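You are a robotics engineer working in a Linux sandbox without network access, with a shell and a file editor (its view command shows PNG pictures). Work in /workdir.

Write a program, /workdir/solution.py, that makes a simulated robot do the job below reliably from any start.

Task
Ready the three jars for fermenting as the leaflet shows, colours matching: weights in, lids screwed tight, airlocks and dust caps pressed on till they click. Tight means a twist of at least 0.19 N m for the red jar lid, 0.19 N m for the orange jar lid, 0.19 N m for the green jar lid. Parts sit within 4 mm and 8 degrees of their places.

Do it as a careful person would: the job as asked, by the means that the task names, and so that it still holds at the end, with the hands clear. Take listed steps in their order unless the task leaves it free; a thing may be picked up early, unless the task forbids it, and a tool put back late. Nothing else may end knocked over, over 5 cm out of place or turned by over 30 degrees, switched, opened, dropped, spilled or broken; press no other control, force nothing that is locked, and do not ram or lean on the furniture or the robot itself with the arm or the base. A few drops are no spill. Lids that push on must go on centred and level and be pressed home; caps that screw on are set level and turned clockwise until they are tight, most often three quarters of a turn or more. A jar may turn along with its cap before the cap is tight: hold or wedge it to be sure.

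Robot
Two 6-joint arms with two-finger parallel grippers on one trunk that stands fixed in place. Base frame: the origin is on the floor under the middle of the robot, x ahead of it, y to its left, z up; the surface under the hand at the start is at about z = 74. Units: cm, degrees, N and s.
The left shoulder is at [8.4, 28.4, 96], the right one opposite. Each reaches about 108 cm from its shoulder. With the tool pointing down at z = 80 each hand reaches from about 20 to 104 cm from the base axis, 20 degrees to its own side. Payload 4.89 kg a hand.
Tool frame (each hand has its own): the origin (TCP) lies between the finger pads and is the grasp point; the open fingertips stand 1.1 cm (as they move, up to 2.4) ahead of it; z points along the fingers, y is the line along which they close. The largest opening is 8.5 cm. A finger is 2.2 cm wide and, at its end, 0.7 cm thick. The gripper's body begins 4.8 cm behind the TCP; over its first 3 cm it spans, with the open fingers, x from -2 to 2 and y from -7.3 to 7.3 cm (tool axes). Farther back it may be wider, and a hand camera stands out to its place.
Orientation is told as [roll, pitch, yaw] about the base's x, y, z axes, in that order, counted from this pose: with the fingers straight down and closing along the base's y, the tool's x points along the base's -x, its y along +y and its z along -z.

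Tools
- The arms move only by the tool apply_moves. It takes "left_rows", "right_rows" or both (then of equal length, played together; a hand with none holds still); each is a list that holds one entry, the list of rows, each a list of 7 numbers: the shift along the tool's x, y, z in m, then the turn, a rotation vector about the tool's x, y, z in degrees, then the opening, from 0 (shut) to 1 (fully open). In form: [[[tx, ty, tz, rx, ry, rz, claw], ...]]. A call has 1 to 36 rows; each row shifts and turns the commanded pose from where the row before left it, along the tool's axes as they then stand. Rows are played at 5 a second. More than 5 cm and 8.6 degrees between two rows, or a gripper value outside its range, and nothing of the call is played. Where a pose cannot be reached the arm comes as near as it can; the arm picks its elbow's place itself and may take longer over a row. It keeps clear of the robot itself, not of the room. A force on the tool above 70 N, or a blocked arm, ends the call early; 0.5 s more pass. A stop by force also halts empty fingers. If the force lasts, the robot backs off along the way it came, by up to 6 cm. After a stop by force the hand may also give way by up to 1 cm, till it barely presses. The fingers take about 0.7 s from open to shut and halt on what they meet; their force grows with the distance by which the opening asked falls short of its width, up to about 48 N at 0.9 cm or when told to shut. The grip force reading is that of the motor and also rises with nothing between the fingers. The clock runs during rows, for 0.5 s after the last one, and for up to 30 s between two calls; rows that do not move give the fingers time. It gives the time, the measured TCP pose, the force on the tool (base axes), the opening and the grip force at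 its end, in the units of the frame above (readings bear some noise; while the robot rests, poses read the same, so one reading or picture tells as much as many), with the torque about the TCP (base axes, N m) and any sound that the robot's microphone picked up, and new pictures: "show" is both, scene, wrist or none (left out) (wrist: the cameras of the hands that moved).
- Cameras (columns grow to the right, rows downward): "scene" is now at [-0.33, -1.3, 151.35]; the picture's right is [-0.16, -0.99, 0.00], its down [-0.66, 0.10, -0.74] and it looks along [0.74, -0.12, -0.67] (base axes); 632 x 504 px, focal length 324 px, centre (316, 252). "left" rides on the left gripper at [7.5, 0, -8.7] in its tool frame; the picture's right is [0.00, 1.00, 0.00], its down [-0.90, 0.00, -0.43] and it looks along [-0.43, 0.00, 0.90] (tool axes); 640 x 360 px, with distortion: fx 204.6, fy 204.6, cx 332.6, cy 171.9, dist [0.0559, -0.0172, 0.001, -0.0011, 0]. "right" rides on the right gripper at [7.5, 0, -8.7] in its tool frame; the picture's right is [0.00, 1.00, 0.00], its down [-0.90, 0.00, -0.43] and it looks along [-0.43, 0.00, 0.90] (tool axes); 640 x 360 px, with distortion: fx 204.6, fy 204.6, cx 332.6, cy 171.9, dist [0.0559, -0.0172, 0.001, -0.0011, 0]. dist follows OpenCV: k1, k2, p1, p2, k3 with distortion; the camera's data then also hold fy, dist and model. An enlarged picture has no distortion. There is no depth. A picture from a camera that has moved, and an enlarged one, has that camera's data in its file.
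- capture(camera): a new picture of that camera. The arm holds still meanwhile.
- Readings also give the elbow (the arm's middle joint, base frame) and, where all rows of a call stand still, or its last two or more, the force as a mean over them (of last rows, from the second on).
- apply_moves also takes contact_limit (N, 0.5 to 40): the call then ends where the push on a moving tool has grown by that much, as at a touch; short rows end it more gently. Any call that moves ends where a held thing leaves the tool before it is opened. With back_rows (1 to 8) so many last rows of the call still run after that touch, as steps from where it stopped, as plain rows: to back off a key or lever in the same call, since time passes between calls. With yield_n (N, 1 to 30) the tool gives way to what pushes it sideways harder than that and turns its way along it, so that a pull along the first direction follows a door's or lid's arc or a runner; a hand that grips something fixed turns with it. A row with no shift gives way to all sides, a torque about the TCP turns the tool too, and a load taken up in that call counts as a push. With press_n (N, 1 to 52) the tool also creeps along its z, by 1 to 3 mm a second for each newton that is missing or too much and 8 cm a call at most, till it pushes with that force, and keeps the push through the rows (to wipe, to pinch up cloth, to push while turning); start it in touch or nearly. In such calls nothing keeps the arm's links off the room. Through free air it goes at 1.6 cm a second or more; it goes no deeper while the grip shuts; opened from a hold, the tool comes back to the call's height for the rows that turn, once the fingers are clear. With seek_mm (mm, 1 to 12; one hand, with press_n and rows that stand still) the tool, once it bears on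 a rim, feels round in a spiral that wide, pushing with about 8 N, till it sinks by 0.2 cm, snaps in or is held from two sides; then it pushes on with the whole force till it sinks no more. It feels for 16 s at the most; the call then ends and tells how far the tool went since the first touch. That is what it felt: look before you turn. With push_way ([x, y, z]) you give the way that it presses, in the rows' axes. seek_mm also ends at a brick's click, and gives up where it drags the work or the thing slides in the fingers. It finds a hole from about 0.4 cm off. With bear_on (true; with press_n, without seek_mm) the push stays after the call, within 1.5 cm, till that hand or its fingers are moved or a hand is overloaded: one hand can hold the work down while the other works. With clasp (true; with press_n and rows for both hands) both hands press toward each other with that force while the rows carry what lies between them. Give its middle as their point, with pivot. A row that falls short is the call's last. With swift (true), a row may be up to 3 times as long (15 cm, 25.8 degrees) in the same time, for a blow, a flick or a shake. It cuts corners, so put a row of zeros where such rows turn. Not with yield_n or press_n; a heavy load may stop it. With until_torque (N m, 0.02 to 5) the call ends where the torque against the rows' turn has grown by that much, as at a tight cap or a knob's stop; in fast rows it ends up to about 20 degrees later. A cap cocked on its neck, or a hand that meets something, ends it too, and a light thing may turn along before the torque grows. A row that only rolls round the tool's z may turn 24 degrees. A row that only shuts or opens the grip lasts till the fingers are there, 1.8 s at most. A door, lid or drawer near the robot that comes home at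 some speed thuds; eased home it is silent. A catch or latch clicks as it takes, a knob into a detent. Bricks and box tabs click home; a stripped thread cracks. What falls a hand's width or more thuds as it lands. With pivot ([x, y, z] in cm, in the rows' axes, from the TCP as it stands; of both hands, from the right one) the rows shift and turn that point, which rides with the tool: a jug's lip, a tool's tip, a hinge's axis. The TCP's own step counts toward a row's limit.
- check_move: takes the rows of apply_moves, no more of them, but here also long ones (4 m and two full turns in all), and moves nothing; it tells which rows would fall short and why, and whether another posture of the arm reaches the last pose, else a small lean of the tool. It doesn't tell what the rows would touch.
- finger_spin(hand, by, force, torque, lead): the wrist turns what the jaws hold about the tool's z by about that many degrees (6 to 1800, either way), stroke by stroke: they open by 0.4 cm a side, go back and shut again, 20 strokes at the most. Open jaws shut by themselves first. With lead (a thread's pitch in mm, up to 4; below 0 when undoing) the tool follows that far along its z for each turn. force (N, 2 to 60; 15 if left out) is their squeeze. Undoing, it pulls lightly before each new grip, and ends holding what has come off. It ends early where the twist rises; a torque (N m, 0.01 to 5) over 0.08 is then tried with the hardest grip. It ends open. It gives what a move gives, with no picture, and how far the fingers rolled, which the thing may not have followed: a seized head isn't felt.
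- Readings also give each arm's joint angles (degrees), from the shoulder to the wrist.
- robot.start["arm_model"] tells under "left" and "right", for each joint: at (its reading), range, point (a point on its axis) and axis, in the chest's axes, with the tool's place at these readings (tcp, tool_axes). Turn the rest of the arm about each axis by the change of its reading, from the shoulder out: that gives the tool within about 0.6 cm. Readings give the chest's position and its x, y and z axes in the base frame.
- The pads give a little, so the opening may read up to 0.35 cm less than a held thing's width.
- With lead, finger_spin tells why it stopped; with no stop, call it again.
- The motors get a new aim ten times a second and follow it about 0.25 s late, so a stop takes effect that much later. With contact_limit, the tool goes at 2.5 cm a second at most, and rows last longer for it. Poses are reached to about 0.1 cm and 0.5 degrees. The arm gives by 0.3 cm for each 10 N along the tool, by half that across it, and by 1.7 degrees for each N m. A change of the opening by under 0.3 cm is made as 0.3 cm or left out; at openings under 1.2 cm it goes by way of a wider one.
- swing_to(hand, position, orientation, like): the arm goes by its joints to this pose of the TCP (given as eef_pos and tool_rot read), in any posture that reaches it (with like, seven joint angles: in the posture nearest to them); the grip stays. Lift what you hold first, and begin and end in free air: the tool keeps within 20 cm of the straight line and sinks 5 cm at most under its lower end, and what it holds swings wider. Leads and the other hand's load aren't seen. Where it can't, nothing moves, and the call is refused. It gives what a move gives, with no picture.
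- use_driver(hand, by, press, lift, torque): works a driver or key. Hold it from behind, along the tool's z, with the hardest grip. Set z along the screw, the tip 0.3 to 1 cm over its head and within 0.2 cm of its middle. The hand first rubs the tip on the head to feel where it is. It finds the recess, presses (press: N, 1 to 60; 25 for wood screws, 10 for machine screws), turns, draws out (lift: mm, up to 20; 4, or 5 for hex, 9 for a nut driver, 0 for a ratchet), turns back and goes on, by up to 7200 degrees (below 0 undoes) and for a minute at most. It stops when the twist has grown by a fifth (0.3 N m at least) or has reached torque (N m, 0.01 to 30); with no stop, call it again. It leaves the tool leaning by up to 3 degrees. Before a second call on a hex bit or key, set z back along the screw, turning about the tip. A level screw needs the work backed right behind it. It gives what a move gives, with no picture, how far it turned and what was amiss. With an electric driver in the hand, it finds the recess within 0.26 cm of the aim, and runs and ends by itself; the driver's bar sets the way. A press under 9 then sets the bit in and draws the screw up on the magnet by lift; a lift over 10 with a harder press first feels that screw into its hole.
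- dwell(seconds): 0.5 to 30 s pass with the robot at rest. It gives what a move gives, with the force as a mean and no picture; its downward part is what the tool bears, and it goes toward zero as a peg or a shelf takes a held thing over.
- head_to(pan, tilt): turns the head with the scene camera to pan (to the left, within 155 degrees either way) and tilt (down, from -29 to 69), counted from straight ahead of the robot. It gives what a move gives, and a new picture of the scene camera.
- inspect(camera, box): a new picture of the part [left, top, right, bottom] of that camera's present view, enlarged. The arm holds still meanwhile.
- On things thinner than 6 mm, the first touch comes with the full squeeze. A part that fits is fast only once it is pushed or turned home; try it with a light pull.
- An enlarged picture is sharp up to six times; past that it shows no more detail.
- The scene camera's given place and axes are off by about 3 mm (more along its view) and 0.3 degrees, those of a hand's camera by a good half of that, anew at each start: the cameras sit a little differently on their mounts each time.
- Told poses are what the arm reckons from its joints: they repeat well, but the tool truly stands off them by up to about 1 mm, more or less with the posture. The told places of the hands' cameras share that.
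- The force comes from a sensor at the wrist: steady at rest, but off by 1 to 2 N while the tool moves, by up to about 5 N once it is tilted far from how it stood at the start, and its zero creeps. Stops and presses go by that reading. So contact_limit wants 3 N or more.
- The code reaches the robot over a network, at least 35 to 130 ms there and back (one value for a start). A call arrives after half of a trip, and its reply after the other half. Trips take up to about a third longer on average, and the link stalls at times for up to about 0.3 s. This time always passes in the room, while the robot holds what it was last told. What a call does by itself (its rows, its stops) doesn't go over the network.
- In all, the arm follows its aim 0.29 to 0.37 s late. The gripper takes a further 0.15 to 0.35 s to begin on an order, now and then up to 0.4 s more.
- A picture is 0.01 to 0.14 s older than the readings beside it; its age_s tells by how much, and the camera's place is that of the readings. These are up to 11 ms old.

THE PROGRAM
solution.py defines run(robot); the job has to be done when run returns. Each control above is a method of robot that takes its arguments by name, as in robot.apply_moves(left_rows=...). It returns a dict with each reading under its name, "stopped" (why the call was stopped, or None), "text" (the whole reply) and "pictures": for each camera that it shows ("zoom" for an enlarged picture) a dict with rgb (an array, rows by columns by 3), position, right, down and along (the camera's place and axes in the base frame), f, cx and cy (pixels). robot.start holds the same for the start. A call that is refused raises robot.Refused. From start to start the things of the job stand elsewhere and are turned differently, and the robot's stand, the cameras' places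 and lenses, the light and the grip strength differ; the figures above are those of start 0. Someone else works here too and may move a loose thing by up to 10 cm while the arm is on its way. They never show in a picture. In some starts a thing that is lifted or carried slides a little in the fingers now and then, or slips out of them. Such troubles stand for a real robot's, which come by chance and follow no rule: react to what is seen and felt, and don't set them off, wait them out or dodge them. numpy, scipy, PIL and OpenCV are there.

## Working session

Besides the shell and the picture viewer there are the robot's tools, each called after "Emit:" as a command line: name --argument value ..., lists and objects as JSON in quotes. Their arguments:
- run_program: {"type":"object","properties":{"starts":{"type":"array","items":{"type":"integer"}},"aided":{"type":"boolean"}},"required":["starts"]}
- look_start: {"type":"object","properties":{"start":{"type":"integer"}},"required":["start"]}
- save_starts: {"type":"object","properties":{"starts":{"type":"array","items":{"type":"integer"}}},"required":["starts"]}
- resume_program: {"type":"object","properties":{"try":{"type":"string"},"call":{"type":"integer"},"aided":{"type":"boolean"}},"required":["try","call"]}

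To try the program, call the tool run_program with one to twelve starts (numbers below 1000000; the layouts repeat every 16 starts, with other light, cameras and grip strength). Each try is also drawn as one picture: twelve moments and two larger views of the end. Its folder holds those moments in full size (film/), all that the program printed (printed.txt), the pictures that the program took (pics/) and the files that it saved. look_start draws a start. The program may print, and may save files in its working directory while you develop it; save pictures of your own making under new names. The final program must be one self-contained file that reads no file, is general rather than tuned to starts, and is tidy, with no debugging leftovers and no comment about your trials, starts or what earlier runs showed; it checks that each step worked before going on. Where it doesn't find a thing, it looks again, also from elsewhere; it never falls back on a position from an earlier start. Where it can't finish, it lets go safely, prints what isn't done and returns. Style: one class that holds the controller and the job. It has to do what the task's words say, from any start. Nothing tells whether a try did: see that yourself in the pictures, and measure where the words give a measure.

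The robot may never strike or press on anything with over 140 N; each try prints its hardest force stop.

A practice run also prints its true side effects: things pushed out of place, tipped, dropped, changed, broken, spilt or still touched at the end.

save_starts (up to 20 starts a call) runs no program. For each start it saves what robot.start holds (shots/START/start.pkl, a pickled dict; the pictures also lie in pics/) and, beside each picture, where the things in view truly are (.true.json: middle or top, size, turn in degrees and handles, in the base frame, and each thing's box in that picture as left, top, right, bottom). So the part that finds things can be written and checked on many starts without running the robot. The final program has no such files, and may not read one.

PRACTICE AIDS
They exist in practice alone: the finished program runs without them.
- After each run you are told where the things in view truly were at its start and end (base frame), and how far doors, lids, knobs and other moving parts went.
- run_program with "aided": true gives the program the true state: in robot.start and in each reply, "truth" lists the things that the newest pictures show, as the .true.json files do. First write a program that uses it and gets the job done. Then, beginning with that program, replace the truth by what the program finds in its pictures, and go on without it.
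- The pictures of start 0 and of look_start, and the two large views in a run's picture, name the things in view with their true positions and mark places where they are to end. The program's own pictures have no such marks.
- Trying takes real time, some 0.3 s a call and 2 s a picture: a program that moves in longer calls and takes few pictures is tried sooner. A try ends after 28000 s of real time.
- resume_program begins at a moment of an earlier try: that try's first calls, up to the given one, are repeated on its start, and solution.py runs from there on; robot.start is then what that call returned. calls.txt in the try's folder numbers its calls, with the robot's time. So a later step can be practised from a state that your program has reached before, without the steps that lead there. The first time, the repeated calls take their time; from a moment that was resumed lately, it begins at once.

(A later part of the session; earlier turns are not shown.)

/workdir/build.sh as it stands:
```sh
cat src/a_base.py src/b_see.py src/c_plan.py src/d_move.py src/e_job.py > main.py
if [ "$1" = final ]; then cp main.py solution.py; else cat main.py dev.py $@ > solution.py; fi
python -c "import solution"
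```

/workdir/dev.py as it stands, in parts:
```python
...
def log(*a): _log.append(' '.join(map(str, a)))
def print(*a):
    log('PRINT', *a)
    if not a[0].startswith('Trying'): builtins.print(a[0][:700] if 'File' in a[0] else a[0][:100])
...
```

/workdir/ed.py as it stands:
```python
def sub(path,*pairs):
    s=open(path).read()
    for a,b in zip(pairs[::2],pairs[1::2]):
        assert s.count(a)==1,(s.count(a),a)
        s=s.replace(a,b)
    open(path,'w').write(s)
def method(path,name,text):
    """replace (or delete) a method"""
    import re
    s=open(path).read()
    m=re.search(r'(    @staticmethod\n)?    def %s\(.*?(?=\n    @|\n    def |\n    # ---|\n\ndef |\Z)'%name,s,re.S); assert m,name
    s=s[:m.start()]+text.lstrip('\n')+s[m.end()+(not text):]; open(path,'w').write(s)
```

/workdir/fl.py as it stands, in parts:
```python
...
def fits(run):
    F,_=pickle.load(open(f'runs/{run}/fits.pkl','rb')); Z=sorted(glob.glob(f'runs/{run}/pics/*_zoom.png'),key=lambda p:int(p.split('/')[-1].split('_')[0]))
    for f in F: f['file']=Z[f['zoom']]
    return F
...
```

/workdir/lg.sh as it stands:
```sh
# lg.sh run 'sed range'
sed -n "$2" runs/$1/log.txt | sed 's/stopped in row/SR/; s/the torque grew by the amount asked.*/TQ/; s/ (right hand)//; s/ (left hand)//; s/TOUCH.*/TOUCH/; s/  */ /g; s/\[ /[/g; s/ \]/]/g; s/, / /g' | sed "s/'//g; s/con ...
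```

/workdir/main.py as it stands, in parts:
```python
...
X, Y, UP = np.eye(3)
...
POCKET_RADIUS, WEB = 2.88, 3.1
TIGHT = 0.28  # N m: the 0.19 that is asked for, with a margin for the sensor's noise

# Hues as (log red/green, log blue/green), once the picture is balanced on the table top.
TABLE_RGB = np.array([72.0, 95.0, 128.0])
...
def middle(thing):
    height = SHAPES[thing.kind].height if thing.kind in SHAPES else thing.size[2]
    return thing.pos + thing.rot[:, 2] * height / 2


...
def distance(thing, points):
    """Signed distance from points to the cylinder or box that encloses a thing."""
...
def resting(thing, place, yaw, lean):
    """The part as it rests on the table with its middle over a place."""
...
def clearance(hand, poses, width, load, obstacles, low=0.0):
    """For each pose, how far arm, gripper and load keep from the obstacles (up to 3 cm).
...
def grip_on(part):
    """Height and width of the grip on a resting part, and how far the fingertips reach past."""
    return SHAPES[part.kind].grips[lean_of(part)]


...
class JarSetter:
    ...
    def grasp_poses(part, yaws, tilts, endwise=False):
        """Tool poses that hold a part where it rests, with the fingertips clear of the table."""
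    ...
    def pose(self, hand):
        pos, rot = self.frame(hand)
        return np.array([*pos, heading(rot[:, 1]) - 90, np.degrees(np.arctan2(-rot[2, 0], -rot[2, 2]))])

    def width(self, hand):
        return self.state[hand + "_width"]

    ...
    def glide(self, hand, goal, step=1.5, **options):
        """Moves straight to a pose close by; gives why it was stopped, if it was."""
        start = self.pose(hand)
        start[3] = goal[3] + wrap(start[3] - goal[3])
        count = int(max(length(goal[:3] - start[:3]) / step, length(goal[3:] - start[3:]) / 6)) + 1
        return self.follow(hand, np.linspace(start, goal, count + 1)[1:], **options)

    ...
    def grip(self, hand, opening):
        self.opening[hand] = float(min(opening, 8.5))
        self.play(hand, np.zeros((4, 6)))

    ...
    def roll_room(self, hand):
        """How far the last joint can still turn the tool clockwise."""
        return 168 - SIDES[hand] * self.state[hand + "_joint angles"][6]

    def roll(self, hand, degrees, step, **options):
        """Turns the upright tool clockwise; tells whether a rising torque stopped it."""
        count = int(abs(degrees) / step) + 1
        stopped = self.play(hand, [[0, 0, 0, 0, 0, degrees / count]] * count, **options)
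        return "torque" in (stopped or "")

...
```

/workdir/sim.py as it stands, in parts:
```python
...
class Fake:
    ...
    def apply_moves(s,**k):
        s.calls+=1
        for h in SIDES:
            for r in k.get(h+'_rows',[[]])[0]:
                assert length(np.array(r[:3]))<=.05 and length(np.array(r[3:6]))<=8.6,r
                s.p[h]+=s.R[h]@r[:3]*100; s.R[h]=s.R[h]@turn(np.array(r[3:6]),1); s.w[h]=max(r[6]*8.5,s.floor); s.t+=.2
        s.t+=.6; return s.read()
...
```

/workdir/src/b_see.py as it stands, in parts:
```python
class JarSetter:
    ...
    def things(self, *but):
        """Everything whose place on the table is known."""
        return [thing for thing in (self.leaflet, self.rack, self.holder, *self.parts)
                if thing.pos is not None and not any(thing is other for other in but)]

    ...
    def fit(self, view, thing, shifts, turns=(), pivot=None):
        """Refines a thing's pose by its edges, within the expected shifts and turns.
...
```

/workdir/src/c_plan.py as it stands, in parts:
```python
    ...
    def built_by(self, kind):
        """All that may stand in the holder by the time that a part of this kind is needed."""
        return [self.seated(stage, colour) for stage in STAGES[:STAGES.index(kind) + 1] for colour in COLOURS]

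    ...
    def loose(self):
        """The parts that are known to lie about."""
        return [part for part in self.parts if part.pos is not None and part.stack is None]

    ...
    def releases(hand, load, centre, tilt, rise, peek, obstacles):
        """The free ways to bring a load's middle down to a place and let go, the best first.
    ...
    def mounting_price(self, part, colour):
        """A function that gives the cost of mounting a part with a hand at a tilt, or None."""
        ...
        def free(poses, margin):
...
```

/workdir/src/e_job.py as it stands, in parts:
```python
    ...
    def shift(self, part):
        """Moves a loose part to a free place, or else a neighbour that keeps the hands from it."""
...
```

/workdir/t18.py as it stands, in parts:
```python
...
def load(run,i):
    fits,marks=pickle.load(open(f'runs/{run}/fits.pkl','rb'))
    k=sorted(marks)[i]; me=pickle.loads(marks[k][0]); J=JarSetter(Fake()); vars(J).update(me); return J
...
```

```bash
cd /workdir && n=$(grep -n EXPERIMENT runs/026_start97/log.txt | cut -d: -f1); ./lg.sh 026_start97 "$((n-14)),$((n+34))p" 170
```

```text
 #79 t147.1 roll r n8 [86.08 -3.82 89.24 -177.2 0.1] F [0.1 0.2 0.3] M [-0.01 0.01 -0.03] w 7.12 0.0 
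 #80 t149.2 glide r n7 [86.13 -3.93 86.42 -177.2 0.1] F [0.0 0.3 0.2] M [-0.02 0.0 -0.01] w 7.12 0.0 {cl: 5} 
 #81 t151.2 grip r n4 [86.13 -3.9 86.4 -177.2 0.1] F [-0.1 0.6 0.0] M [0.0 -0.02 -0.01] w 5.76 39.6 
 #82 t156.5 roll r n19 [86.16 -3.92 86.1 -112.2 -0.] F [2.4 0.8 11.9] M [-0.05 0.12 0.04] w 5.76 39.7 {press_n: 12 until_torque: 0.12} 
 #83 t158.7 grip r n4 [86.17 -3.93 86.1 -112.2 0.1] F [0.0 0.0 0.2] M [0.01 0.01 0.0] w 7.12 0.0 
 #84 t162.0 roll r n13 [86.07 -3.93 85.45 -177.2 0.1] F [0.2 0.0 -0.1] M [0.02 0.03 -0.02] w 7.12 0.0 
 #85 t163.2 glide r n3 [86.12 -3.91 86.35 -177.4 0.2] F [-0.3 0.0 -0.2] M [0.01 -0.04 -0.03] w 7.12 0.0 {cl: 5} 
 #86 t165.2 grip r n4 [86.12 -3.91 86.37 -177.4 0.2] F [-0.1 0.0 -0.2] M [0.02 0.0 -0.03] w 5.76 39.3 
 #87 t169.6 roll r n19 [86.15 -3.8 86.25 42.8 0.1] F [0.5 0.8 0.4] M [0.18 0.05 -0.05] w 5.76 39.4 {press_n: 12 until_torque: 0.12} SR 10: TQ
 #88 t173.2 roll r n19 [86.28 -3.83 86.15 25.9 0.5] F [-0.9 0.0 3.7] M [0.11 0.01 -0.04] w 5.76 39.5 {press_n: 23 until_torque: 0.30000000000000004} SR 10: TQ
 #89 t174.9 roll r n9 [86.38 -3.77 86.18 20.5 0.8] F [-2.8 0.0 3.4] M [0.04 0.08 -0.03] w 5.76 39.5 {press_n: 23 until_torque: 0.29000000000000004} SR 4: TQ
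 #90 t176.9 grip r n4 [86.4 -3.76 86.09 20.5 0.8] F [-0.2 -0.1 0.5] M [0.04 -0.02 0.01] w 7.2 0.1 
 #91 t178.2 glide r n3 [86.42 -3.75 89.57 20.5 0.8] F [0.3 0.1 0.1] M [0.01 0.06 -0.03] w 7.15 0.0 
 fit40 z23 find_seated red lid q0.87 d[0.15 0.03 -0.21] err [-0.03 0.01 -0.01] tilt 0.0/0 
EXPERIMENT from call 92
hold (np.float64(1.2511896800904467) array([85.7  -3.09 80.67 -60.  66.]) array([82.96 1.65 83.11 -60.  66.]) -60)
 #93 t181.9 travel r n14 [86.28 -3.76 92.43 -60.1 0.1] F [-0.1 -0.3 -0.3] M [0.05 0.0 -0.03] w 7.2 0.1 
 #94 t187.7 travel l n25 [82.92 1.6 83.19 -60.13 66.1] F [-1.6 1.6 1.9] M [0.07 -0.05 0.1] w 7.2 0.0 
 #95 t190.8 glide l n11 [85.74 -3.07 80.58 -60.13 66.] F [-1.3 2.4 1.3] M [-0.04 -0.07 0.02] w 7.2 0.0 {cl: 6} 
 #96 t192.6 grip l n4 [85.75 -3.09 80.61 -60. 65.9] F [-0.8 2.8 1.6] M [0.06 -0.03 0.02] w 5.44 39.4 
 #97 t196.1 glide r n14 [86.22 -3.74 86.43 -60. -0.1] F [-0.4 0.1 0.7] M [0.02 -0.06 -0.01] w 7.15 0.1 {cl: 5} 
 #100 t199.7 grip r n4 [86.18 -3.82 86.47 -60.1 -0.1] F [-3.7 -0.7 0.8] M [0.0 0.16 0.0] w 5.79 39.5 
 #101 t200.9 step r n3 [86.2 -3.81 86.47 -61.7 -0.2] F [-3.5 -0.7 0.3] M [-0.03 0.24 0.28] w 5.79 39.2 
step tool 1.5993018594382988 lid jar [2. 1.] M 0.29000000000000004
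 #103 t202.2 step r n3 [86.2 -3.8 86.47 -63.2 -0.1] F [-3.8 -2.3 0.7] M [-0.03 0.35 0.33] w 5.79 39.6 
step tool 3.09965090738811 lid jar [3. 1.] M 0.34
 #105 t203.6 step r n3 [86.18 -3.83 86.47 -65.3 -0.2] F [-2.5 -1.6 0.7] M [-0.17 0.37 0.28] w 5.79 40.0 
step tool 5.198952772675398 lid jar [5. 1.] M 0.29000000000000004
 #107 t204.9 step r n3 [86.17 -3.84 86.47 -67.5 -0.2] F [-2.1 -0.3 0.6] M [-0.17 0.41 0.33] w 5.79 40.1 
step tool 7.39825456511997 lid jar [7. 1.] M 0.34
 #109 t206.2 step r n3 [86.17 -3.83 86.46 -69.7 -0.3] F [-2.0 -1.6 0.6] M [-0.1 0.22 0.23] w 5.79 38.8 
step tool 9.59703278564291 lid jar [10. 1.] M 0.24000000000000002
 #111 t207.5 step r n3 [86.16 -3.84 86.46 -70.59 -0.4] F [-1.8 -0.6 0.2] M [-0.1 0.31 0.68] w 5.79 39.4 
step tool 10.495112771497531 lid jar [10. 1.] M 0.6900000000000001
 #113 t208.9 step r n3 [86.2 -3.87 86.47 -72.4 -0.3] F [-3.0 -3.4 2.9] M [0.02 0.31 0.87] w 5.79 39.4 
step tool 12.297032785642926 lid jar [11. 2.] M 0.88
 #115 t210.2 step r n3 [86.22 -3.9 86.47 -74.5 -0.2] F [-3.2 -2.9 0.3] M [0.01 0.28 0.78] w 5.79 39.2 
step tool 14.398952772675415 lid jar [11. 1.] M 0.79
 #117 t211.5 step r n3 [86.19 -3.86 86.46 -76.5 -0.4] F [-3.2 -2.5 0.6] M [-0.02 0.12 0.83] w 5.76 39.1 
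step tool 16.39790559320295 lid jar [11. 2.] M 0.84
 #119 t212.8 step r n3 [86.22 -3.85 86.48 -78.7 -0.3] F [-4.1 -3.5 1.1] M [0.06 0.06 0.84] w 5.76 38.6 
step tool 18.598080094315748 lid jar [11. 2.] M 0.85
 #121 t214.1 step r n3 [86.19 -3.84 86.47 -80.7 -0.2] F [-3.6 -0.9 0.1] M [-0.01 -0.04 0.8] w 5.76 38.7 
step tool 20.60000000957001 lid jar [11. 2.] M 0.81
 #123 t215.4 step r n3 [86.22 -3.81 86.47 -82.4 -0.1] F [-4.0 -2.6 -0.2] M [-0.01 0.05 0.87] w 5.76 38.8 
step tool 22.299999999999983 lid jar [11. 2.] M 0.88
 #125 t216.7 step r n3 [86.18 -3.84 86.46 -84.5 -0.1] F [-2.6 -1.3 -0.1] M [-0.02 -0.03 0.93] w 5.76 38.8 
step tool 24.400174539393817 lid jar [11. 2.] M 0.9400000000000001
 #127 t218.0 step r n3 [86.2 -3.77 86.46 -86.4 -0.] F [-4.5 -2.3 0.8] M [-0.01 0.08 0.91] w 5.76 38.3 
```

```bash
cd /workdir && cat > solution.py <<'E'
import re, numpy as np
def wrap(d): return (d + 180) % 360 - 180
def run(robot):
    def rel():
        t = robot.capture(camera='right')['truth']; t = t['things'] if isinstance(t, dict) else t
        T = {x['name']: x['yaw'] for x in t}; return T['red jar lid'] - T['radish jar']
    r0 = rel(); out = []
    def step(a):
        r = robot.apply_moves(right_rows=[[[0, 0, 0, 0, 0, a / 2, 0]] * 2 + [[0] * 7]])
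        out.append(f"{-wrap(rel() - r0):.0f}:{r['right_moment'][2] + 0.01:.2f}" + ''.join(re.findall('heard.*', r['text'])))
    for k in range(16): step(-4)
    out.append('|')
    for k in range(10): step(3)
    for k in range(25): step(2)
    out.append('|')
    for k in range(8): step(-2)
    print(' '.join(out))
E
```

```text
(no output)
```

Emit:
resume_program --try "026_start97" --call 100 --aided true

```text
start 97: the program ran to its end; ended at 278 s after 119 calls; force stops 0; side effects: pickle jar radish is still touched; pickle lid radish is still touched; picture: runs/027_start97/film.png
truly, at the start (base frame, cm): jar holder middle [86.8, -10.7, 75.4], turned -92.0 degrees; radish jar middle [74.9, 28.3, 79.2], turned -21.0 degrees; pickling weight middle [80.8, 11.6, 75.1], turned 167.0 degrees; carrot jar middle [84.2, 41.2, 79.2], turned 0.0 degrees; pickling weight middle [98.1, -1.8, 75.1], turned 79.0 degrees; bean jar middle [75.5, -9.7, 79.2], turned -163.0 degrees; pickling weight middle [98.2, 6.0, 75.1], turned -2.0 degrees; red jar lid middle [98.5, -39.7, 74.9], turned -157.0 degrees; red airlock middle [73.8, -33.0, 75.6], turned -70.0 degrees; red dust cap middle [71.6, -1.2, 74.7], turned -143.0 degrees; orange jar lid middle [99.2, -11.6, 74.9], turned -67.0 degrees; orange airlock middle [82.3, -54.2, 75.6], turned -179.0 degrees; orange dust cap middle [82.8, -37.1, 74.7], turned 63.0 degrees; green jar lid middle [68.2, -21.5, 74.9], turned -41.0 degrees; green airlock middle [75.5, -56.8, 75.6], turned -73.0 degrees; green dust cap middle [78.4, 1.4, 74.7], turned -169.0 degrees
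truly, at the end (base frame, cm): jar holder middle [85.9, -12.3, 75.4], turned -92.0 degrees; radish jar middle [86.2, -3.9, 80.1], turned -34.0 degrees; pickling weight middle [86.2, -3.8, 83.5], turned 62.0 degrees; carrot jar middle [84.2, 41.2, 79.2], turned 0.0 degrees; pickling weight middle [98.1, -1.8, 75.1], turned 79.0 degrees; bean jar middle [75.5, -9.7, 79.2], turned -163.0 degrees; pickling weight middle [98.2, 6.0, 75.1], turned -2.0 degrees; red jar lid middle [86.2, -3.9, 85.0], turned 109.0 degrees; red airlock middle [73.8, -33.0, 75.6], turned -70.0 degrees; red dust cap middle [71.6, -1.2, 74.7], turned -143.0 degrees; orange jar lid middle [99.2, -11.6, 74.9], turned -67.0 degrees; orange airlock middle [82.3, -54.2, 75.6], turned -179.0 degrees; orange dust cap middle [82.8, -37.1, 74.7], turned 63.0 degrees; green jar lid middle [68.2, -21.5, 74.9], turned -41.0 degrees; green airlock middle [75.5, -56.8, 75.6], turned -73.0 degrees; green dust cap middle [78.4, 1.4, 74.7], turned -169.0 degrees
-3:-0.27 -7:-0.23 -11:-0.07 -16:-0.12 -20:-0.06 -23:-0.02 -27:-0.05 -32:0.00 -35:-0.04 -39:-0.03 -43:-0.06 -47:-0.04 -51:-0.03 -56:-0.05 -59:0.01 -63:-0.03 | -61:-0.05 -58:0.04 -55:0.03 -52:0.01 -49:0.01 -46:0.03 -43:0.03 -39:0.02 -36:0.00 -33:0.04 -32:-0.03 -29:0.00 -28:0.01 -26:0.02 -24:-0.03 -22:0.01 -20:-0.01 -18:0.05 -16:0.08 -14:0.09 -12:0.10 -10:0.13 -8:0.16 -6:0.20 -4:0.25 -3:0.24 -1:0.27 2:0.30 3:0.30 5:0.29 7:0.24 9:0.54 9:0.84 10:0.86 9:0.81 | 9:0.28 8:-0.23 7:-0.25 6:-0.35 3:-0.36 1:-0.29 -1:-0.19 -3:-0.24
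```

```bash
cd /workdir && ./build.sh && cat > t22.py <<'E'
import glob,pickle,collections,sys,numpy as np
from main import *
J={'red':'radish jar','orange':'carrot jar','green':'bean jar'}
H=collections.Counter()
for d in sorted(sum((glob.glob(f'runs/{r}_*') for r in sys.argv[1:]),[])):
    try: fits=pickle.load(open(d+'/fits.pkl','rb'))[0]
    except Exception as e: continue
    out=[]
    for c in J:
        rel=[]
        for f in fits:
            if f['by']=='find_seated' and pickle.loads(f['out']).name==c+' lid':
                T={t['name']:t for t in f['truth']}
                if c+' jar lid' in T and J[c] in T and T[c+' jar lid']['centre'][2]>84: rel.append(T[c+' jar lid']['yaw']-T[J[c]]['yaw'])
        if len(rel)>1:
            a=int(450+wrap(rel[0]-rel[-1]-450)); out.append(a); H[a]+=1
    print(d[5:],out,end='; ')
print(); print(sorted(H.items()))
E
python t22.py 020 021 022 024 026
```

```text
020_start44 [441, 444, 442]; 020_start45 [442, 444, 443]; 020_start46 [445, 442, 443]; 020_start47 [443, 441, 444]; 020_start48 [443, 445, 441]; 020_start49 [440, 442, 443]; 020_start50 [443, 444, 442]; 020_start51 [442, 442, 442]; 020_start52 [444, 442, 443]; 020_start53 [442, 444, 443]; 020_start54 [442, 442, 442]; 020_start55 [443, 442, 442]; 021_start56 [443, 443, 443]; 021_start57 [442, 442, 450]; 021_start58 [440, 441, 443]; 021_start59 [443, 445, 443]; 021_start60 [441, 441, 444]; 021_start61 [443, 446, 441]; 021_start62 [442, 447, 443]; 021_start63 [450, 442, 445]; 021_start64 [443, 441, 444]; 021_start65 [443, 443, 444]; 021_start66 [444, 441, 444]; 021_start71 [442, 443, 444]; 022_start56 [443, 442, 443]; 022_start67 [443, 441, 442]; 022_start68 [442, 441, 445]; 022_start69 []; 022_start70 [447, 443, 443]; 022_start72 [451, 443, 441]; 022_start73 [444, 444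, 444]; 022_start74 [443, 443, 443]; 022_start75 [442, 443, 449]; 022_start76 [445, 446, 444]; 022_start77 [442, 445, 444]; 022_start78 [443, 443, 445]; 024_start69 [444, 444, 444]; 024_start79 [441, 441, 442]; 024_start80 [441, 443, 442]; 024_start81 [442, 443, 443]; 024_start82 [443, 443, 441]; 024_start83 [444, 441, 439]; 024_start84 [441, 442, 446]; 024_start85 [446, 442, 444]; 024_start86 [441, 442, 442]; 024_start87 [444, 441, 450]; 024_start88 [442, 443, 444]; 024_start89 [443, 443, 440]; 026_start104 [442]; 026_start106 [442]; 026_start111 [445]; 026_start97 [441]; 
[(439, 1), (440, 3), (441, 21), (442, 35), (443, 41), (444, 24), (445, 9), (446, 4), (447, 2), (449, 1), (450, 3), (451, 1)]
```

```bash
cd /workdir && cat ed.py && cat src/b_see.py
```

```text
def sub(path,*pairs):
    s=open(path).read()
    for a,b in zip(pairs[::2],pairs[1::2]):
        assert s.count(a)==1,(s.count(a),a)
        s=s.replace(a,b)
    open(path,'w').write(s)
def method(path,name,text):
    """replace (or delete) a method"""
    import re
    s=open(path).read()
    m=re.search(r'(    @staticmethod\n)?    def %s\(.*?(?=\n    @|\n    def |\n    # ---|\n\ndef |\Z)'%name,s,re.S); assert m,name
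    s=s[:m.start()]+text.lstrip('\n')+s[m.end()+(not text):]; open(path,'w').write(s)


class JarSetter:
    """Sees the table, plans for both arms, moves them and does the job."""

    def __init__(self, robot):
        self.robot = robot
        self.state = dict(robot.start)
        self.opening = {hand: min(self.state[hand + "_width"], 8.5) for hand in SIDES}
        self.camera_error = {camera: np.zeros(3) for camera in ("scene", *SIDES)}
        self.balance = {}
        self.scene = self.table = self.load = None
        self.leaflet = Record(pos=None)
        self.rack, self.holder = (
            Record(kind=kind, name=kind, colour="wood", size=size, pos=None, tumbled=False)
            for kind, size in (("rack", RACK), ("holder", HOLDER)))
        sorts = [(kind, f"{colour} {kind}", colour)
                 for kind in ("jar", "lid", "cap", "airlock") for colour in COLOURS]
        sorts += [("weight", f"{rank} weight", "white") for rank in ("first", "second", "third")]
        self.parts = [Record(kind=kind, name=name, colour=colour, pos=None, stack=None, mishaps=0,
                             last_seen=None, tumbled=False, fast=kind in ("jar", "weight"))
                      for kind, name, colour in sorts]
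        self.stacks = {colour: [] for colour in COLOURS}
        self.kept_clear, self.failed_grasps = [], []
        self.clicked = False
        self.chance = np.random.default_rng(0)

    # ---------------------------------------------------------------- pictures

    def view_of(self, picture, camera):
        """A picture with its camera's geometry."""
        view = Record(camera=camera, rgb=picture["rgb"], focal=picture["f"],
                      eye=np.array(picture["position"], float),
                      axes=np.transpose([picture[axis] for axis in ("right", "down", "along")]),
                      centre=np.array([picture["cx"], picture["cy"]]) - 0.5)
        if camera in SIDES:
            place = CAMERA_PLACE + self.camera_error[camera]
            view.eye = self.frame(camera)[0] + view.axes @ CAMERA_AXES.T @ place
        else:
            view.eye += self.camera_error[camera]
        return view

    def develop(self, view):
        """Adds each pixel's tint, and the shades in which edges are looked for."""
        smooth = cv2.GaussianBlur(np.float32(view.rgb), (0, 0), 1.0) + 4
        red, green, blue = np.moveaxis(smooth, -1, 0)
        bare = (blue > 1.3 * red) & (blue > 1.1 * green) & (green > 45)
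        if bare.mean() > 0.05:
            self.balance[view.camera] = np.float32(TABLE_RGB / np.median(smooth[bare], 0))
        smooth *= self.balance.get(view.camera, 1)
        warm, cold = np.log(red / green), np.log(blue / green)
        view.tints = np.uint8(np.argmin([np.hypot(warm - a, cold - b) for _, a, b in HUES], 0))
        view.tints[smooth.max(-1) < 27] = TINTS.index("black")
        view.shades = np.dstack([(red + green + blue) / 3, red - green, blue - green])
        return view

    @staticmethod
    def tinted(tints, *names):
        return np.isin(TINTS, names)[tints]

    def enlarge(self, camera, low, high):
        """An enlarged picture that covers the pixels from low to high."""
        size = np.array(self.robot.start["pictures"][camera]["rgb"].shape[1::-1])
        half = size / 2 * np.clip(((high - low) / size).max(), 1 / 6, 1)
        centre = np.clip((low + high) / 2, half, size - half)
        box = np.concatenate([centre - half, centre + half]).round().astype(int).tolist()
        return self.view_of(self.robot.inspect(camera=camera, box=box)["pictures"]["zoom"], camera)

    def look(self, hand, points, margin=1.5):
        """An enlarged picture from a hand's camera that shows these points."""
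        pos, rot = self.frame(hand)
        lens = self.robot.start["pictures"][hand]
        camera = Record(eye=pos + rot @ CAMERA_PLACE, axes=rot @ CAMERA_AXES, focal=lens["f"],
                        centre=np.array([lens["cx"], lens["cy"]]))
        pixels = project(camera, points)
        border = margin * camera.focal / length(points - camera.eye).mean()
        return self.develop(self.enlarge(hand, pixels.min(0) - border, pixels.max(0) + border))

    def panorama(self):
        """One sharp picture of the table, pieced together from enlarged scene pictures."""
        spots = self.table_spots(0)
        pixels = project(self.scene, np.concatenate([spots, spots + 5 * UP]))
        low, high = pixels.min(0), pixels.max(0)
        size = (4 * (high - low)).astype(int)
        whole = copy_of(self.scene, focal=4 * self.scene.focal, centre=4 * (self.scene.centre - low),
                        rgb=np.zeros((size[1], size[0], 3), np.uint8))
        cuts = np.linspace(low[0], high[0], 4)
        marks = corners(self.table)[4:]
        for left, right in zip(cuts, cuts[1:]):
            tile = self.enlarge("scene", np.array([left - 2, low[1]]), np.array([right + 2, high[1]]))
            warp = cv2.getPerspectiveTransform(np.float32(project(tile, marks)),
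                                               np.float32(project(whole, marks)))
            cv2.warpPerspective(tile.rgb, warp, size.tolist(), whole.rgb, cv2.INTER_LINEAR,
                                cv2.BORDER_TRANSPARENT)
        return self.develop(whole)

    def calibrate(self, hand):
        """Finds how a hand's camera sits on its mount from where it shows the open finger pads."""
        edges = [line(np.multiply(start, (1, side, 1)), np.multiply(end, (1, side, 1)), 10)
                 for start, end in PAD_EDGES for side in (-1, 1)]
        pos, rot = self.frame(hand)
        points, tangents = (np.concatenate(column) @ rot.T for column in zip(*edges))
        view, motions, done = self.look(hand, pos + points), 0.35 * rot.T, np.zeros(3)
        for _ in range(3):
            blend, support = match_edges(view, pos + points + done @ motions, tangents, motions, done)
            done += blend
        if support > 0.7:
            self.camera_error[hand] -= 0.35 * done

    # ---------------------------------------------------------------- finding things

    def things(self, *but):
        """Everything whose place on the table is known."""
        return [thing for thing in (self.leaflet, self.rack, self.holder, *self.parts)
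                if thing.pos is not None and not any(thing is other for other in but)]

    @staticmethod
    def box_round(kind, points, low, high):
        """The smallest upright box round points, seen from above."""
        centre, size, yaw = cv2.minAreaRect(np.float32(points[:, :2]))
        return Record(kind=kind, name=kind, pos=np.array([*centre, low]), rot=turn(UP, yaw),
                      size=np.array([*size, high - low]))

    @staticmethod
    def blobs(mask):
        """The outlines of a mask's patches, the largest first."""
        found, _ = cv2.findContours(np.uint8(mask), cv2.RETR_EXTERNAL, cv2.CHAIN_APPROX_NONE)
        return [blob[:, 0] for blob in sorted(found, key=cv2.contourArea, reverse=True)]

    def on_table(self, points, margin):
        local = (points - self.table.pos) @ self.table.rot
        return (np.abs(local[..., :2]) < self.table.size[:2] / 2 - margin).all(-1)

    def table_spots(self, margin):
        """A grid of places on the table, as far out as the hands reach and a little more."""
        spots = np.array(list(product(np.arange(35, 125, 2.5), np.arange(-100, 100, 2.5), [TABLE])))
        return spots[self.on_table(spots, margin) & (self.stretch(spots) < 118 - margin)]

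    @staticmethod
    def stretch(points):
        """How far points are from the nearer arm's base, seen from above."""
        return np.hypot(points[..., 0] - ARM_BASE[0], np.abs(points[..., 1]) - ARM_BASE[1])

    def find_table(self, view):
        """Finds the table top, and the leaflet that stands on it."""
        bare = cv2.morphologyEx(np.uint8(self.tinted(view.tints, "table")), cv2.MORPH_OPEN, disc(2))
        for hand, side in SIDES.items():  # the elbows' covers are as blue as the table
            elbow = Record(pos=self.state[hand + "_elbow"] - ELBOW / 2 * UP, size=ELBOW,
                           rot=turn(UP, side * self.state[hand + "_joint angles"][0]))
            fill(bare, project(view, corners(elbow)), 0)
        ahead = project(view, np.array([80, 0, TABLE])).tolist()
        top = max(self.blobs(bare), key=lambda blob: cv2.pointPolygonTest(cv2.convexHull(blob), ahead, True))
        self.table = self.box_round("table", lift(view, top, TABLE), TABLE - 3, TABLE)
        rows, columns = np.indices(bare.shape)
        inside = self.on_table(lift(view, np.dstack([columns, rows]), TABLE), 3)
        paper = cv2.medianBlur(np.uint8(self.tinted(view.tints, "white") & inside), 5)
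        for blob in self.blobs(cv2.morphologyEx(paper, cv2.MORPH_CLOSE, np.ones((1, 9))))[:1]:
            foot = lift(view, [(column, blob[blob[:, 0] == column, 1].max() + 1)
                               for column in np.unique(blob[:, 0])], TABLE)
            straight = max((foot[length(np.cross(foot - a, b - a)) < 0.7 * length(b - a)]
                            for a, b in product(foot[::5], foot[2::5])), key=len, default=foot)
            along = straight[-1] - straight[0]
            if length(along) > 15:
                along /= length(along)
                ends = np.array([straight[0] - 2 * along, straight[-1] + 2 * along])
                ground = np.concatenate([ends, ends + 16 * np.cross(UP, along)])
                self.leaflet = self.box_round("leaflet", ground, TABLE, TABLE + 28)

    def unexplained(self, view, sought):
        """A picture's tints, blanked where they can't be those of the thing that is sought."""
        known = np.ones_like(view.tints)
        spots = self.table_spots(2.5)
        fill(known, project(view, spots[(spots - view.eye) @ view.axes[:, 2] > 3]), 0)
        for thing in self.things(sought):
            may_bear = sought.tumbled and thing is not self.leaflet or thing is self.rack
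            for paint, points in hulls(thing):
                if paint != "glass" and ((points - view.eye) @ view.axes[:, 2]).max() > 3:
                    fill(known, project(view, points), 2 if may_bear and thing.colour != sought.colour else 1)
        known[(known == 2) & self.tinted(view.tints, sought.colour)] = 0
        return np.where(known, np.uint8(TINTS.index("known")), view.tints)

    def share_of(self, view, thing, *tints):
        """The share of a thing's coloured matter that shows in these tints."""
        mask = np.zeros_like(view.tints)
        for paint, points in hulls(thing):
            if paint == "colour":
                fill(mask, project(view, points), 1)
        return self.tinted(view.tints[mask > 0], *tints).sum() / max(mask.sum(), 1)

    @staticmethod
    def postures(thing):
        """The ways in which a thing may rest on the table, in a list for each lean."""
        if thing.kind not in SHAPES:
            return [[copy_of(thing, pos=TABLE * UP, rot=turn(UP, yaw)) for yaw in range(0, 180, 3)]]
        leans = [90] if thing.kind == "airlock" else SHAPES[thing.kind].grips if thing.tumbled else [0]
        return [[resting(thing, 0 * X, yaw, lean) for yaw in (YAWS if lean % 180 else [0])]
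                for lean in leans]

    def find_racked(self, view, part):
        """Sees whether an airlock stands in a hole of the rack, and notes it there if it does."""
        for hole in self.rack.pos + RACK_HOLES @ self.rack.rot.T:
            fitted, support = self.fit_resting(view, copy_of(part, pos=hole, rot=np.eye(3)), 0.3)
            if support > 0.6 and self.share_of(view, fitted, *kindred(part.colour)) > 0.5:
                self.place(part, fitted)
                return True
        return False

    def candidates(self, view, thing):
        """Resting poses at which a thing's silhouette suits the picture: (gain, pose), best first."""
        tints = self.unexplained(view, thing)
        mask = cv2.erode(np.uint8(gains(thing.colour)["colour"][tints] > 0), np.ones((5, 5)))
        matches = []
        for blob, ways in product(self.blobs(mask)[:6], self.postures(thing)):
            place = lift(view, (blob.min(0) + blob.max(0)) / 2, middle(ways[0])[2])
            span = np.ptp(blob, axis=0).max()
            if span * length(place - view.eye) > 0.8 * view.focal:
                guesses = [copy_of(way, pos=way.pos + place * (1, 1, 0)) for way in ways]
                tries = [match_paints(view, tints, guess, span / 2 + 6) for guess in guesses]
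                tries.sort(key=lambda match: -match[0])
                matches += [match_paints(view, tints, found, 6) for _, _, found in tries[:3]]
        matches.sort(key=lambda match: -match[0])
        return [(gain, found) for gain, full, found in matches
                if gain > 0.33 * full and self.on_table(middle(found), 0)]

    def gap_round(self, thing, pose):
        """How far a thing at a pose would be from the others; below 0 if it would be within one."""
        points = np.vstack([surface(pose), middle(pose)])
        others = self.things(thing, self.leaflet)
        return min((distance(other, points).min() for other in others), default=np.inf)

    def search(self, view, thing):
        """Looks for a thing all over a picture and notes where it is."""
        if thing.kind == "airlock" and self.rack.pos is not None and self.find_racked(view, thing):
            return True
        best = needed = 0
        for gain, found in self.candidates(view, thing):
            if gain < needed:
                break
            fits = [self.fit_resting(view, found, 0.3)]
            if thing.tumbled and view.camera in SIDES:
                shifts = [0.4 * X, 0.4 * Y, (view.eye - middle(found)) / 15]
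                propped, support = self.fit(view, found, shifts, 15 * found.rot.T[:2])
                if surface(propped)[:, 2].min() > TABLE - 0.2 and self.gap_round(thing, propped) < 0.4:
                    fits.append((propped, support - 0.12))
            for fitted, support in fits:
                evidence = (support - 0.5) * self.showing(view, fitted).sum()
                if evidence > 11 and gain ** 2 * evidence > best and self.gap_round(thing, fitted) > -0.7:
                    best, needed = gain ** 2 * evidence, 0.7 * gain
                    self.place(thing, fitted)
        return best > 0

    def place(self, thing, pose):
        """Notes a thing's new pose; the holder keeps its sense and takes its jars along."""
        rot = pose.rot
        if thing is self.holder and hasattr(thing, "rot"):
            rot = rot if rot[:, 0] @ thing.rot[:, 0] > 0 else turn(UP, 180) @ rot
            for colour, stack in self.stacks.items():
                pocket = pose.pos + POCKETS[colour] * rot[:, 0]
                for part in stack:
                    if length((part.pos - pocket)[:2]) > 0.3:
                        part.pos = np.append(pocket[:2], part.pos[2])
        thing.pos, thing.rot = pose.pos, rot

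    def in_sight(self, view, thing, points):
        """Which of a thing's points the camera has a free view of."""
        pixels = project(view, points)
        free = ((pixels > 3) & (pixels < np.array(view.tints.shape[::-1]) - 4)).all(-1)
        rays = view.eye - points
        steps = np.minimum(np.geomspace(0.1, 20, 50) / length(rays)[:, None], 0.9)
        samples = points[:, None] + steps[..., None] * rays[:, None]
        held = [self.held()] if self.load else []
        for other in [thing] + [other for other in self.things() + held if other.name != thing.name]:
            if distance(other, samples[0]).min() < np.ptp(points, axis=0).max():
                free &= ~opaque_at(other, samples).any(1)
        if view.camera in SIDES:
            pos, rot = self.frame(view.camera)
            width = self.width(view.camera)
            x, y, z = np.moveaxis((samples - pos) @ rot, -1, 0)
            back, out = tip_reach(width) - z, np.abs(y) - width / 2
            finger = (np.abs(x) < 1.3) & (back > -0.1) & (out > -0.1) & (out < np.maximum(1.5, back - 1))
            free &= ~finger.any(1)
        return free

    def showing(self, view, thing):
        """Which points of a thing's outline are in sight."""
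        return self.in_sight(view, thing, outline(thing, view.eye)[0])

    def fit(self, view, thing, shifts, turns=(), pivot=None):
        """Refines a thing's pose by its edges, within the expected shifts and turns.

        Gives the refined thing, and from 0 to about 1 how well the picture bears it out.
        """
        fitted, pivot = copy_of(thing), middle(thing) if pivot is None else pivot
        shifts, turns = np.array(shifts), np.reshape(turns, (-1, 3))
        done = np.zeros(len(shifts) + len(turns))
        for _ in range(3):
            points, tangents = outline(fitted, view.eye)
            seen = self.in_sight(view, fitted, points)
            if seen.sum() < 15:
                return copy_of(thing), 0
            motions = [*shifts, *(np.cross(np.radians(axis), points[seen] - pivot) for axis in turns)]
            blend, support = match_edges(view, points[seen], tangents[seen], motions, done)
            done += blend
            shift, spin = blend[:len(shifts)] @ shifts, turn(blend[len(shifts):] @ turns, 1)
            fitted.pos, fitted.rot = pivot + shift + spin @ (fitted.pos - pivot), spin @ fitted.rot
            pivot = pivot + shift
        return fitted, support / (0.72 if thing.kind == "jar" else 1)

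    def fit_resting(self, view, thing, spread):
        """Refines the pose of a thing that can only have slid and swung round on what bears it."""
        swing = 6 * spread if thing.kind not in SHAPES else 20 * spread if lean_of(thing) % 180 else 0
        fitted, support = self.fit(view, thing, np.diag([spread, spread, 0.06]), [swing * UP] if swing else [])
        fitted.pos[2] = thing.pos[2]
        return fitted, support

    def refind(self, view, thing):
        """Finds a thing again close to where it was; tells whether it is there."""
        roam = 1.5 * view.focal / length(middle(thing) - view.eye)
        gain, full, found = match_paints(view, view.tints, thing, roam)
        fitted, support = max((self.fit_resting(view, guess, 0.3) for guess in (thing, found)),
                              key=lambda result: result[1])
        there = (support > (0.55 if gain > 0.2 * full else 0.66)
                 and self.share_of(view, fitted, "table") < 0.15)
        if there:
            self.place(thing, fitted)
        return there

    def find_seated(self, view, part, colour):
        """Sees whether a part sits on the jar of a colour, and notes it there if it does."""
        seat = self.seated(part.kind, colour)
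        guess = copy_of(part, pos=seat.pos + 0.2 * UP, rot=seat.rot)
        fitted, support = self.fit(view, guess, 0.2 * np.eye(3))
        there = (support > 0.66 and length(fitted.pos - guess.pos) < 0.6
                 and self.share_of(view, fitted, *kindred(part.colour)) > 0.3)
        if there:
            part.pos, part.rot, part.stack = np.append(fitted.pos[:2], seat.pos[2]), seat.rot, colour
            self.stacks[colour].append(part)
        return there

    def label_votes(self, view):
        """Above 0 if the holder's labels show that its ends are told apart rightly, else below."""
        holder, votes = self.holder, 0
        side = np.sign((view.eye - holder.pos) @ holder.rot[:, 1])
        for end in (-1, 1):
            face = [(end * POCKETS["green"] + x, side * (HOLDER[1] / 2 + 0.05), z)
                    for x in np.linspace(-2.7, 2.7, 25) for z in np.linspace(0.8, 2.0, 6)]
            points = holder.pos + face @ holder.rot.T
            rays = view.eye - points
            seen = self.in_sight(view, holder, points) & (side * rays @ holder.rot[:, 1] > 0.2 * length(rays))
            column, row = project(view, points[seen]).round().astype(int).T
            green, red, wood = (self.tinted(view.tints[row, column], *names).sum() / len(face) for names in (
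                ("green", "pale green"), ("red", "pale red"), ("wood", "pale orange")))
            votes += side * 0.3 if wood > 0.7 else end * (green - red)
        return votes
```

```bash
cd /workdir && awk 'length>110 {print FILENAME": "FNR": "$0}' src/*.py; grep -n -A18 "def screw_down" src/e_job.py
```

```text
src/b_see.py: 312:         fitted, support = self.fit(view, thing, np.diag([spread, spread, 0.06]), [swing * UP] if swing else [])
src/c_plan.py: 75:             costs += min(skew / 6, 12) + np.abs(tilts) / 20 + np.abs(poses[:, 3]) / 150 + 1 / (0.5 + np.abs(spare))
src/c_plan.py: 108:         gaps = np.minimum(clearance(hand, column, min(width + 1.2, 8.5), None, obstacles).reshape(3, -1).min(0),
src/c_plan.py: 163:         obstacles, coming, price = self.things(part), self.built_by(part.kind), self.mounting_price(part, colour)
src/c_plan.py: 169:                     ways = self.releases(hand, load, middle(resting(part, spot, 0, lean)), tilt, 4, 0, obstacles)
src/c_plan.py: 260:                     if not free(np.linspace(stops[a], stops[b], 3 + int(spans[a, b] / 1.2))[1:-1], margin).all():
src/e_job.py: 174:             other, merit = self.fit(view, held, rot.T * [[spread], [0.04], [spread]], [swing * rot[:, 1]], pinch)
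src/e_job.py: 358:             return self.shift(min(self.loose(), key=lambda part: part.mishaps + distance(self.holder, part.pos)))
302:    def screw_down(self, hand, lid):
303-        """Screws a lid tight, wedging its jar in the pocket by pressing on it."""
304-        wide = self.opening[hand]
305-        for stroke in range(5):
306-            self.roll(hand, self.roll_room(hand) - 334, 23)
307-            self.glide(hand, self.grasp_poses(lid, [self.pose(hand)[3]], [0])[0], 0.45, contact_limit=5)
308-            idle = self.state[hand + "_moment"][2]
309-            self.grip(hand, 0)
310-            holds = abs(self.width(hand) - grip_on(lid)[1]) < 0.25
311-            if holds and (self.roll(hand, 295, 16, press_n=12, until_torque=0.12) or stroke > 1):
312-                lid.fast = all(self.roll(hand, min(self.roll_room(hand), angle), 2, press_n=21 + 2 * stroke,
313-                                         until_torque=TIGHT + max(idle - self.state[hand + "_moment"][2], 0))
314-                               for angle in (36, 16))
315-            self.grip(hand, wide)
316-            if lid.fast or not holds:
317-                break
318-
319-    def fasten(self, part):
320-        """Screws a mounted lid tight, or presses on an airlock's or cap's top till it clicks."""
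```

```bash
cd /workdir && python - <<'E'
import glob,re,collections
C=collections.Counter()
for d in sorted(glob.glob('runs/02[0-6]_*/log.txt')):
    cur=None
    for l in open(d):
        if l.startswith(('ADVANCE','EXPERI')):
            if cur: C[cur]+=1
            cur=''
        elif ' roll ' in l and 'until_torque' in l and cur is not None:
            s='torque grew' in l
            cur+=('S' if s else 's') if "'press_n': 12" in l else ('T' if s else 't')
print(C)
E
PYTHONPATH=. python - <<'E'
from ed import *
sub('src/b_see.py',
'''        fitted, support = self.fit(view, thing, np.diag([spread, spread, 0.06]), [swing * UP] if swing else [])
''','''        turns = [swing * UP] if swing else []
        fitted, support = self.fit(view, thing, np.diag([spread, spread, 0.06]), turns)
''')
sub('src/c_plan.py',
'''            costs += min(skew / 6, 12) + np.abs(tilts) / 20 + np.abs(poses[:, 3]) / 150 + 1 / (0.5 + np.abs(spare))
''','''            costs += min(skew / 6, 12) + np.abs(tilts) / 20
            costs += np.abs(poses[:, 3]) / 150 + 1 / (0.5 + np.abs(spare))
''',
'''        gaps = np.minimum(clearance(hand, column, min(width + 1.2, 8.5), None, obstacles).reshape(3, -1).min(0),
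                          clearance(hand, looks, width, load, obstacles) - 0.4)
''','''        gaps = clearance(hand, column, min(width + 1.2, 8.5), None, obstacles).reshape(3, -1).min(0)
        gaps = np.minimum(gaps, clearance(hand, looks, width, load, obstacles) - 0.4)
''',
'''        obstacles, coming, price = self.things(part), self.built_by(part.kind), self.mounting_price(part, colour)
''','''        obstacles, coming = self.things(part), self.built_by(part.kind)
        price = self.mounting_price(part, colour)
''',
'''                    ways = self.releases(hand, load, middle(resting(part, spot, 0, lean)), tilt, 4, 0, obstacles)
''','''                    centre = middle(resting(part, spot, 0, lean))
                    ways = self.releases(hand, load, centre, tilt, 4, 0, obstacles)
''',
'''                    if not free(np.linspace(stops[a], stops[b], 3 + int(spans[a, b] / 1.2))[1:-1], margin).all():
''','''                    between = np.linspace(stops[a], stops[b], 3 + int(spans[a, b] / 1.2))[1:-1]
                    if not free(between, margin).all():
''')
sub('src/e_job.py',
'''            other, merit = self.fit(view, held, rot.T * [[spread], [0.04], [spread]], [swing * rot[:, 1]], pinch)
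''','''            shifts = rot.T * [[spread], [0.04], [spread]]
            other, merit = self.fit(view, held, shifts, [swing * rot[:, 1]], pinch)
''',
'''            return self.shift(min(self.loose(), key=lambda part: part.mishaps + distance(self.holder, part.pos)))
''','''            nearest = min(self.loose(), key=lambda part: part.mishaps + distance(self.holder, part.pos))
            return self.shift(nearest)
''')
E
./build.sh; awk 'length>110' src/*.py
```

```text
Counter({'sSTT': 129, 'sStSTT': 18, 'sSTtSTT': 2, 'sStSTtSTT': 2})
```

```bash
cd /workdir && PYTHONPATH=. python - <<'E'
from ed import *
method('src/e_job.py','screw_down','''
    def bears(self, hand, torque, idle, angle, force):
        """Turns a lid on slowly; tells whether the twist rose by a torque over its idle reading."""
        torque += max(idle - self.state[hand + "_moment"][2], 0)
        return self.roll(hand, min(self.roll_room(hand), angle), 2, press_n=force, until_torque=torque)

    def screw_down(self, hand, lid):
        """Screws a lid tight, wedging its jar in the pocket by pressing on it."""
        wide = self.opening[hand]
        for stroke in range(5):
            self.roll(hand, self.roll_room(hand) - 334, 23)
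            self.glide(hand, self.grasp_poses(lid, [self.pose(hand)[3]], [0])[0], 0.45, contact_limit=5)
            idle = self.state[hand + "_moment"][2]
            self.grip(hand, 0)
            holds = abs(self.width(hand) - grip_on(lid)[1]) < 0.25
            stiff = holds and self.roll(hand, 295, 16, press_n=12, until_torque=0.12)
            if stiff and stroke == 0:  # too soon: the lid may sit cocked on the neck
                self.roll(hand, self.roll_room(hand) - 334, 16, press_n=12)
            elif stiff or holds and stroke > 1:
                lid.fast = all(self.bears(hand, TIGHT, idle, angle, 22 + 2 * stroke) for angle in (36, 16))
                self.bears(hand, SNUG, idle, 10, 27)
            self.grip(hand, wide)
            if lid.fast or not holds:
                break
''')
sub('src/a_base.py','''TIGHT = 0.28  # N m: the 0.19 that is asked for, with a margin for the sensor's noise
''','''TIGHT = 0.28  # N m: the 0.19 that is asked for, with a margin for the sensor's noise
SNUG = 0.4  # N m: the limit of a last short turn, in which the jar may turn along
''')
E
cat > e16.py <<'E'

class Exp(Dev):
    again = True
    def fasten(s, p):
        super().fasten(p)
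        if p.kind == 'lid' and s.again and s.holder.pos[1] < -14: s.again = p.fast = False
Dev = Exp
E
./build.sh e16.py; grep -c "def bears" main.py; awk 'length>110' src/*.py
```

```text
1
```

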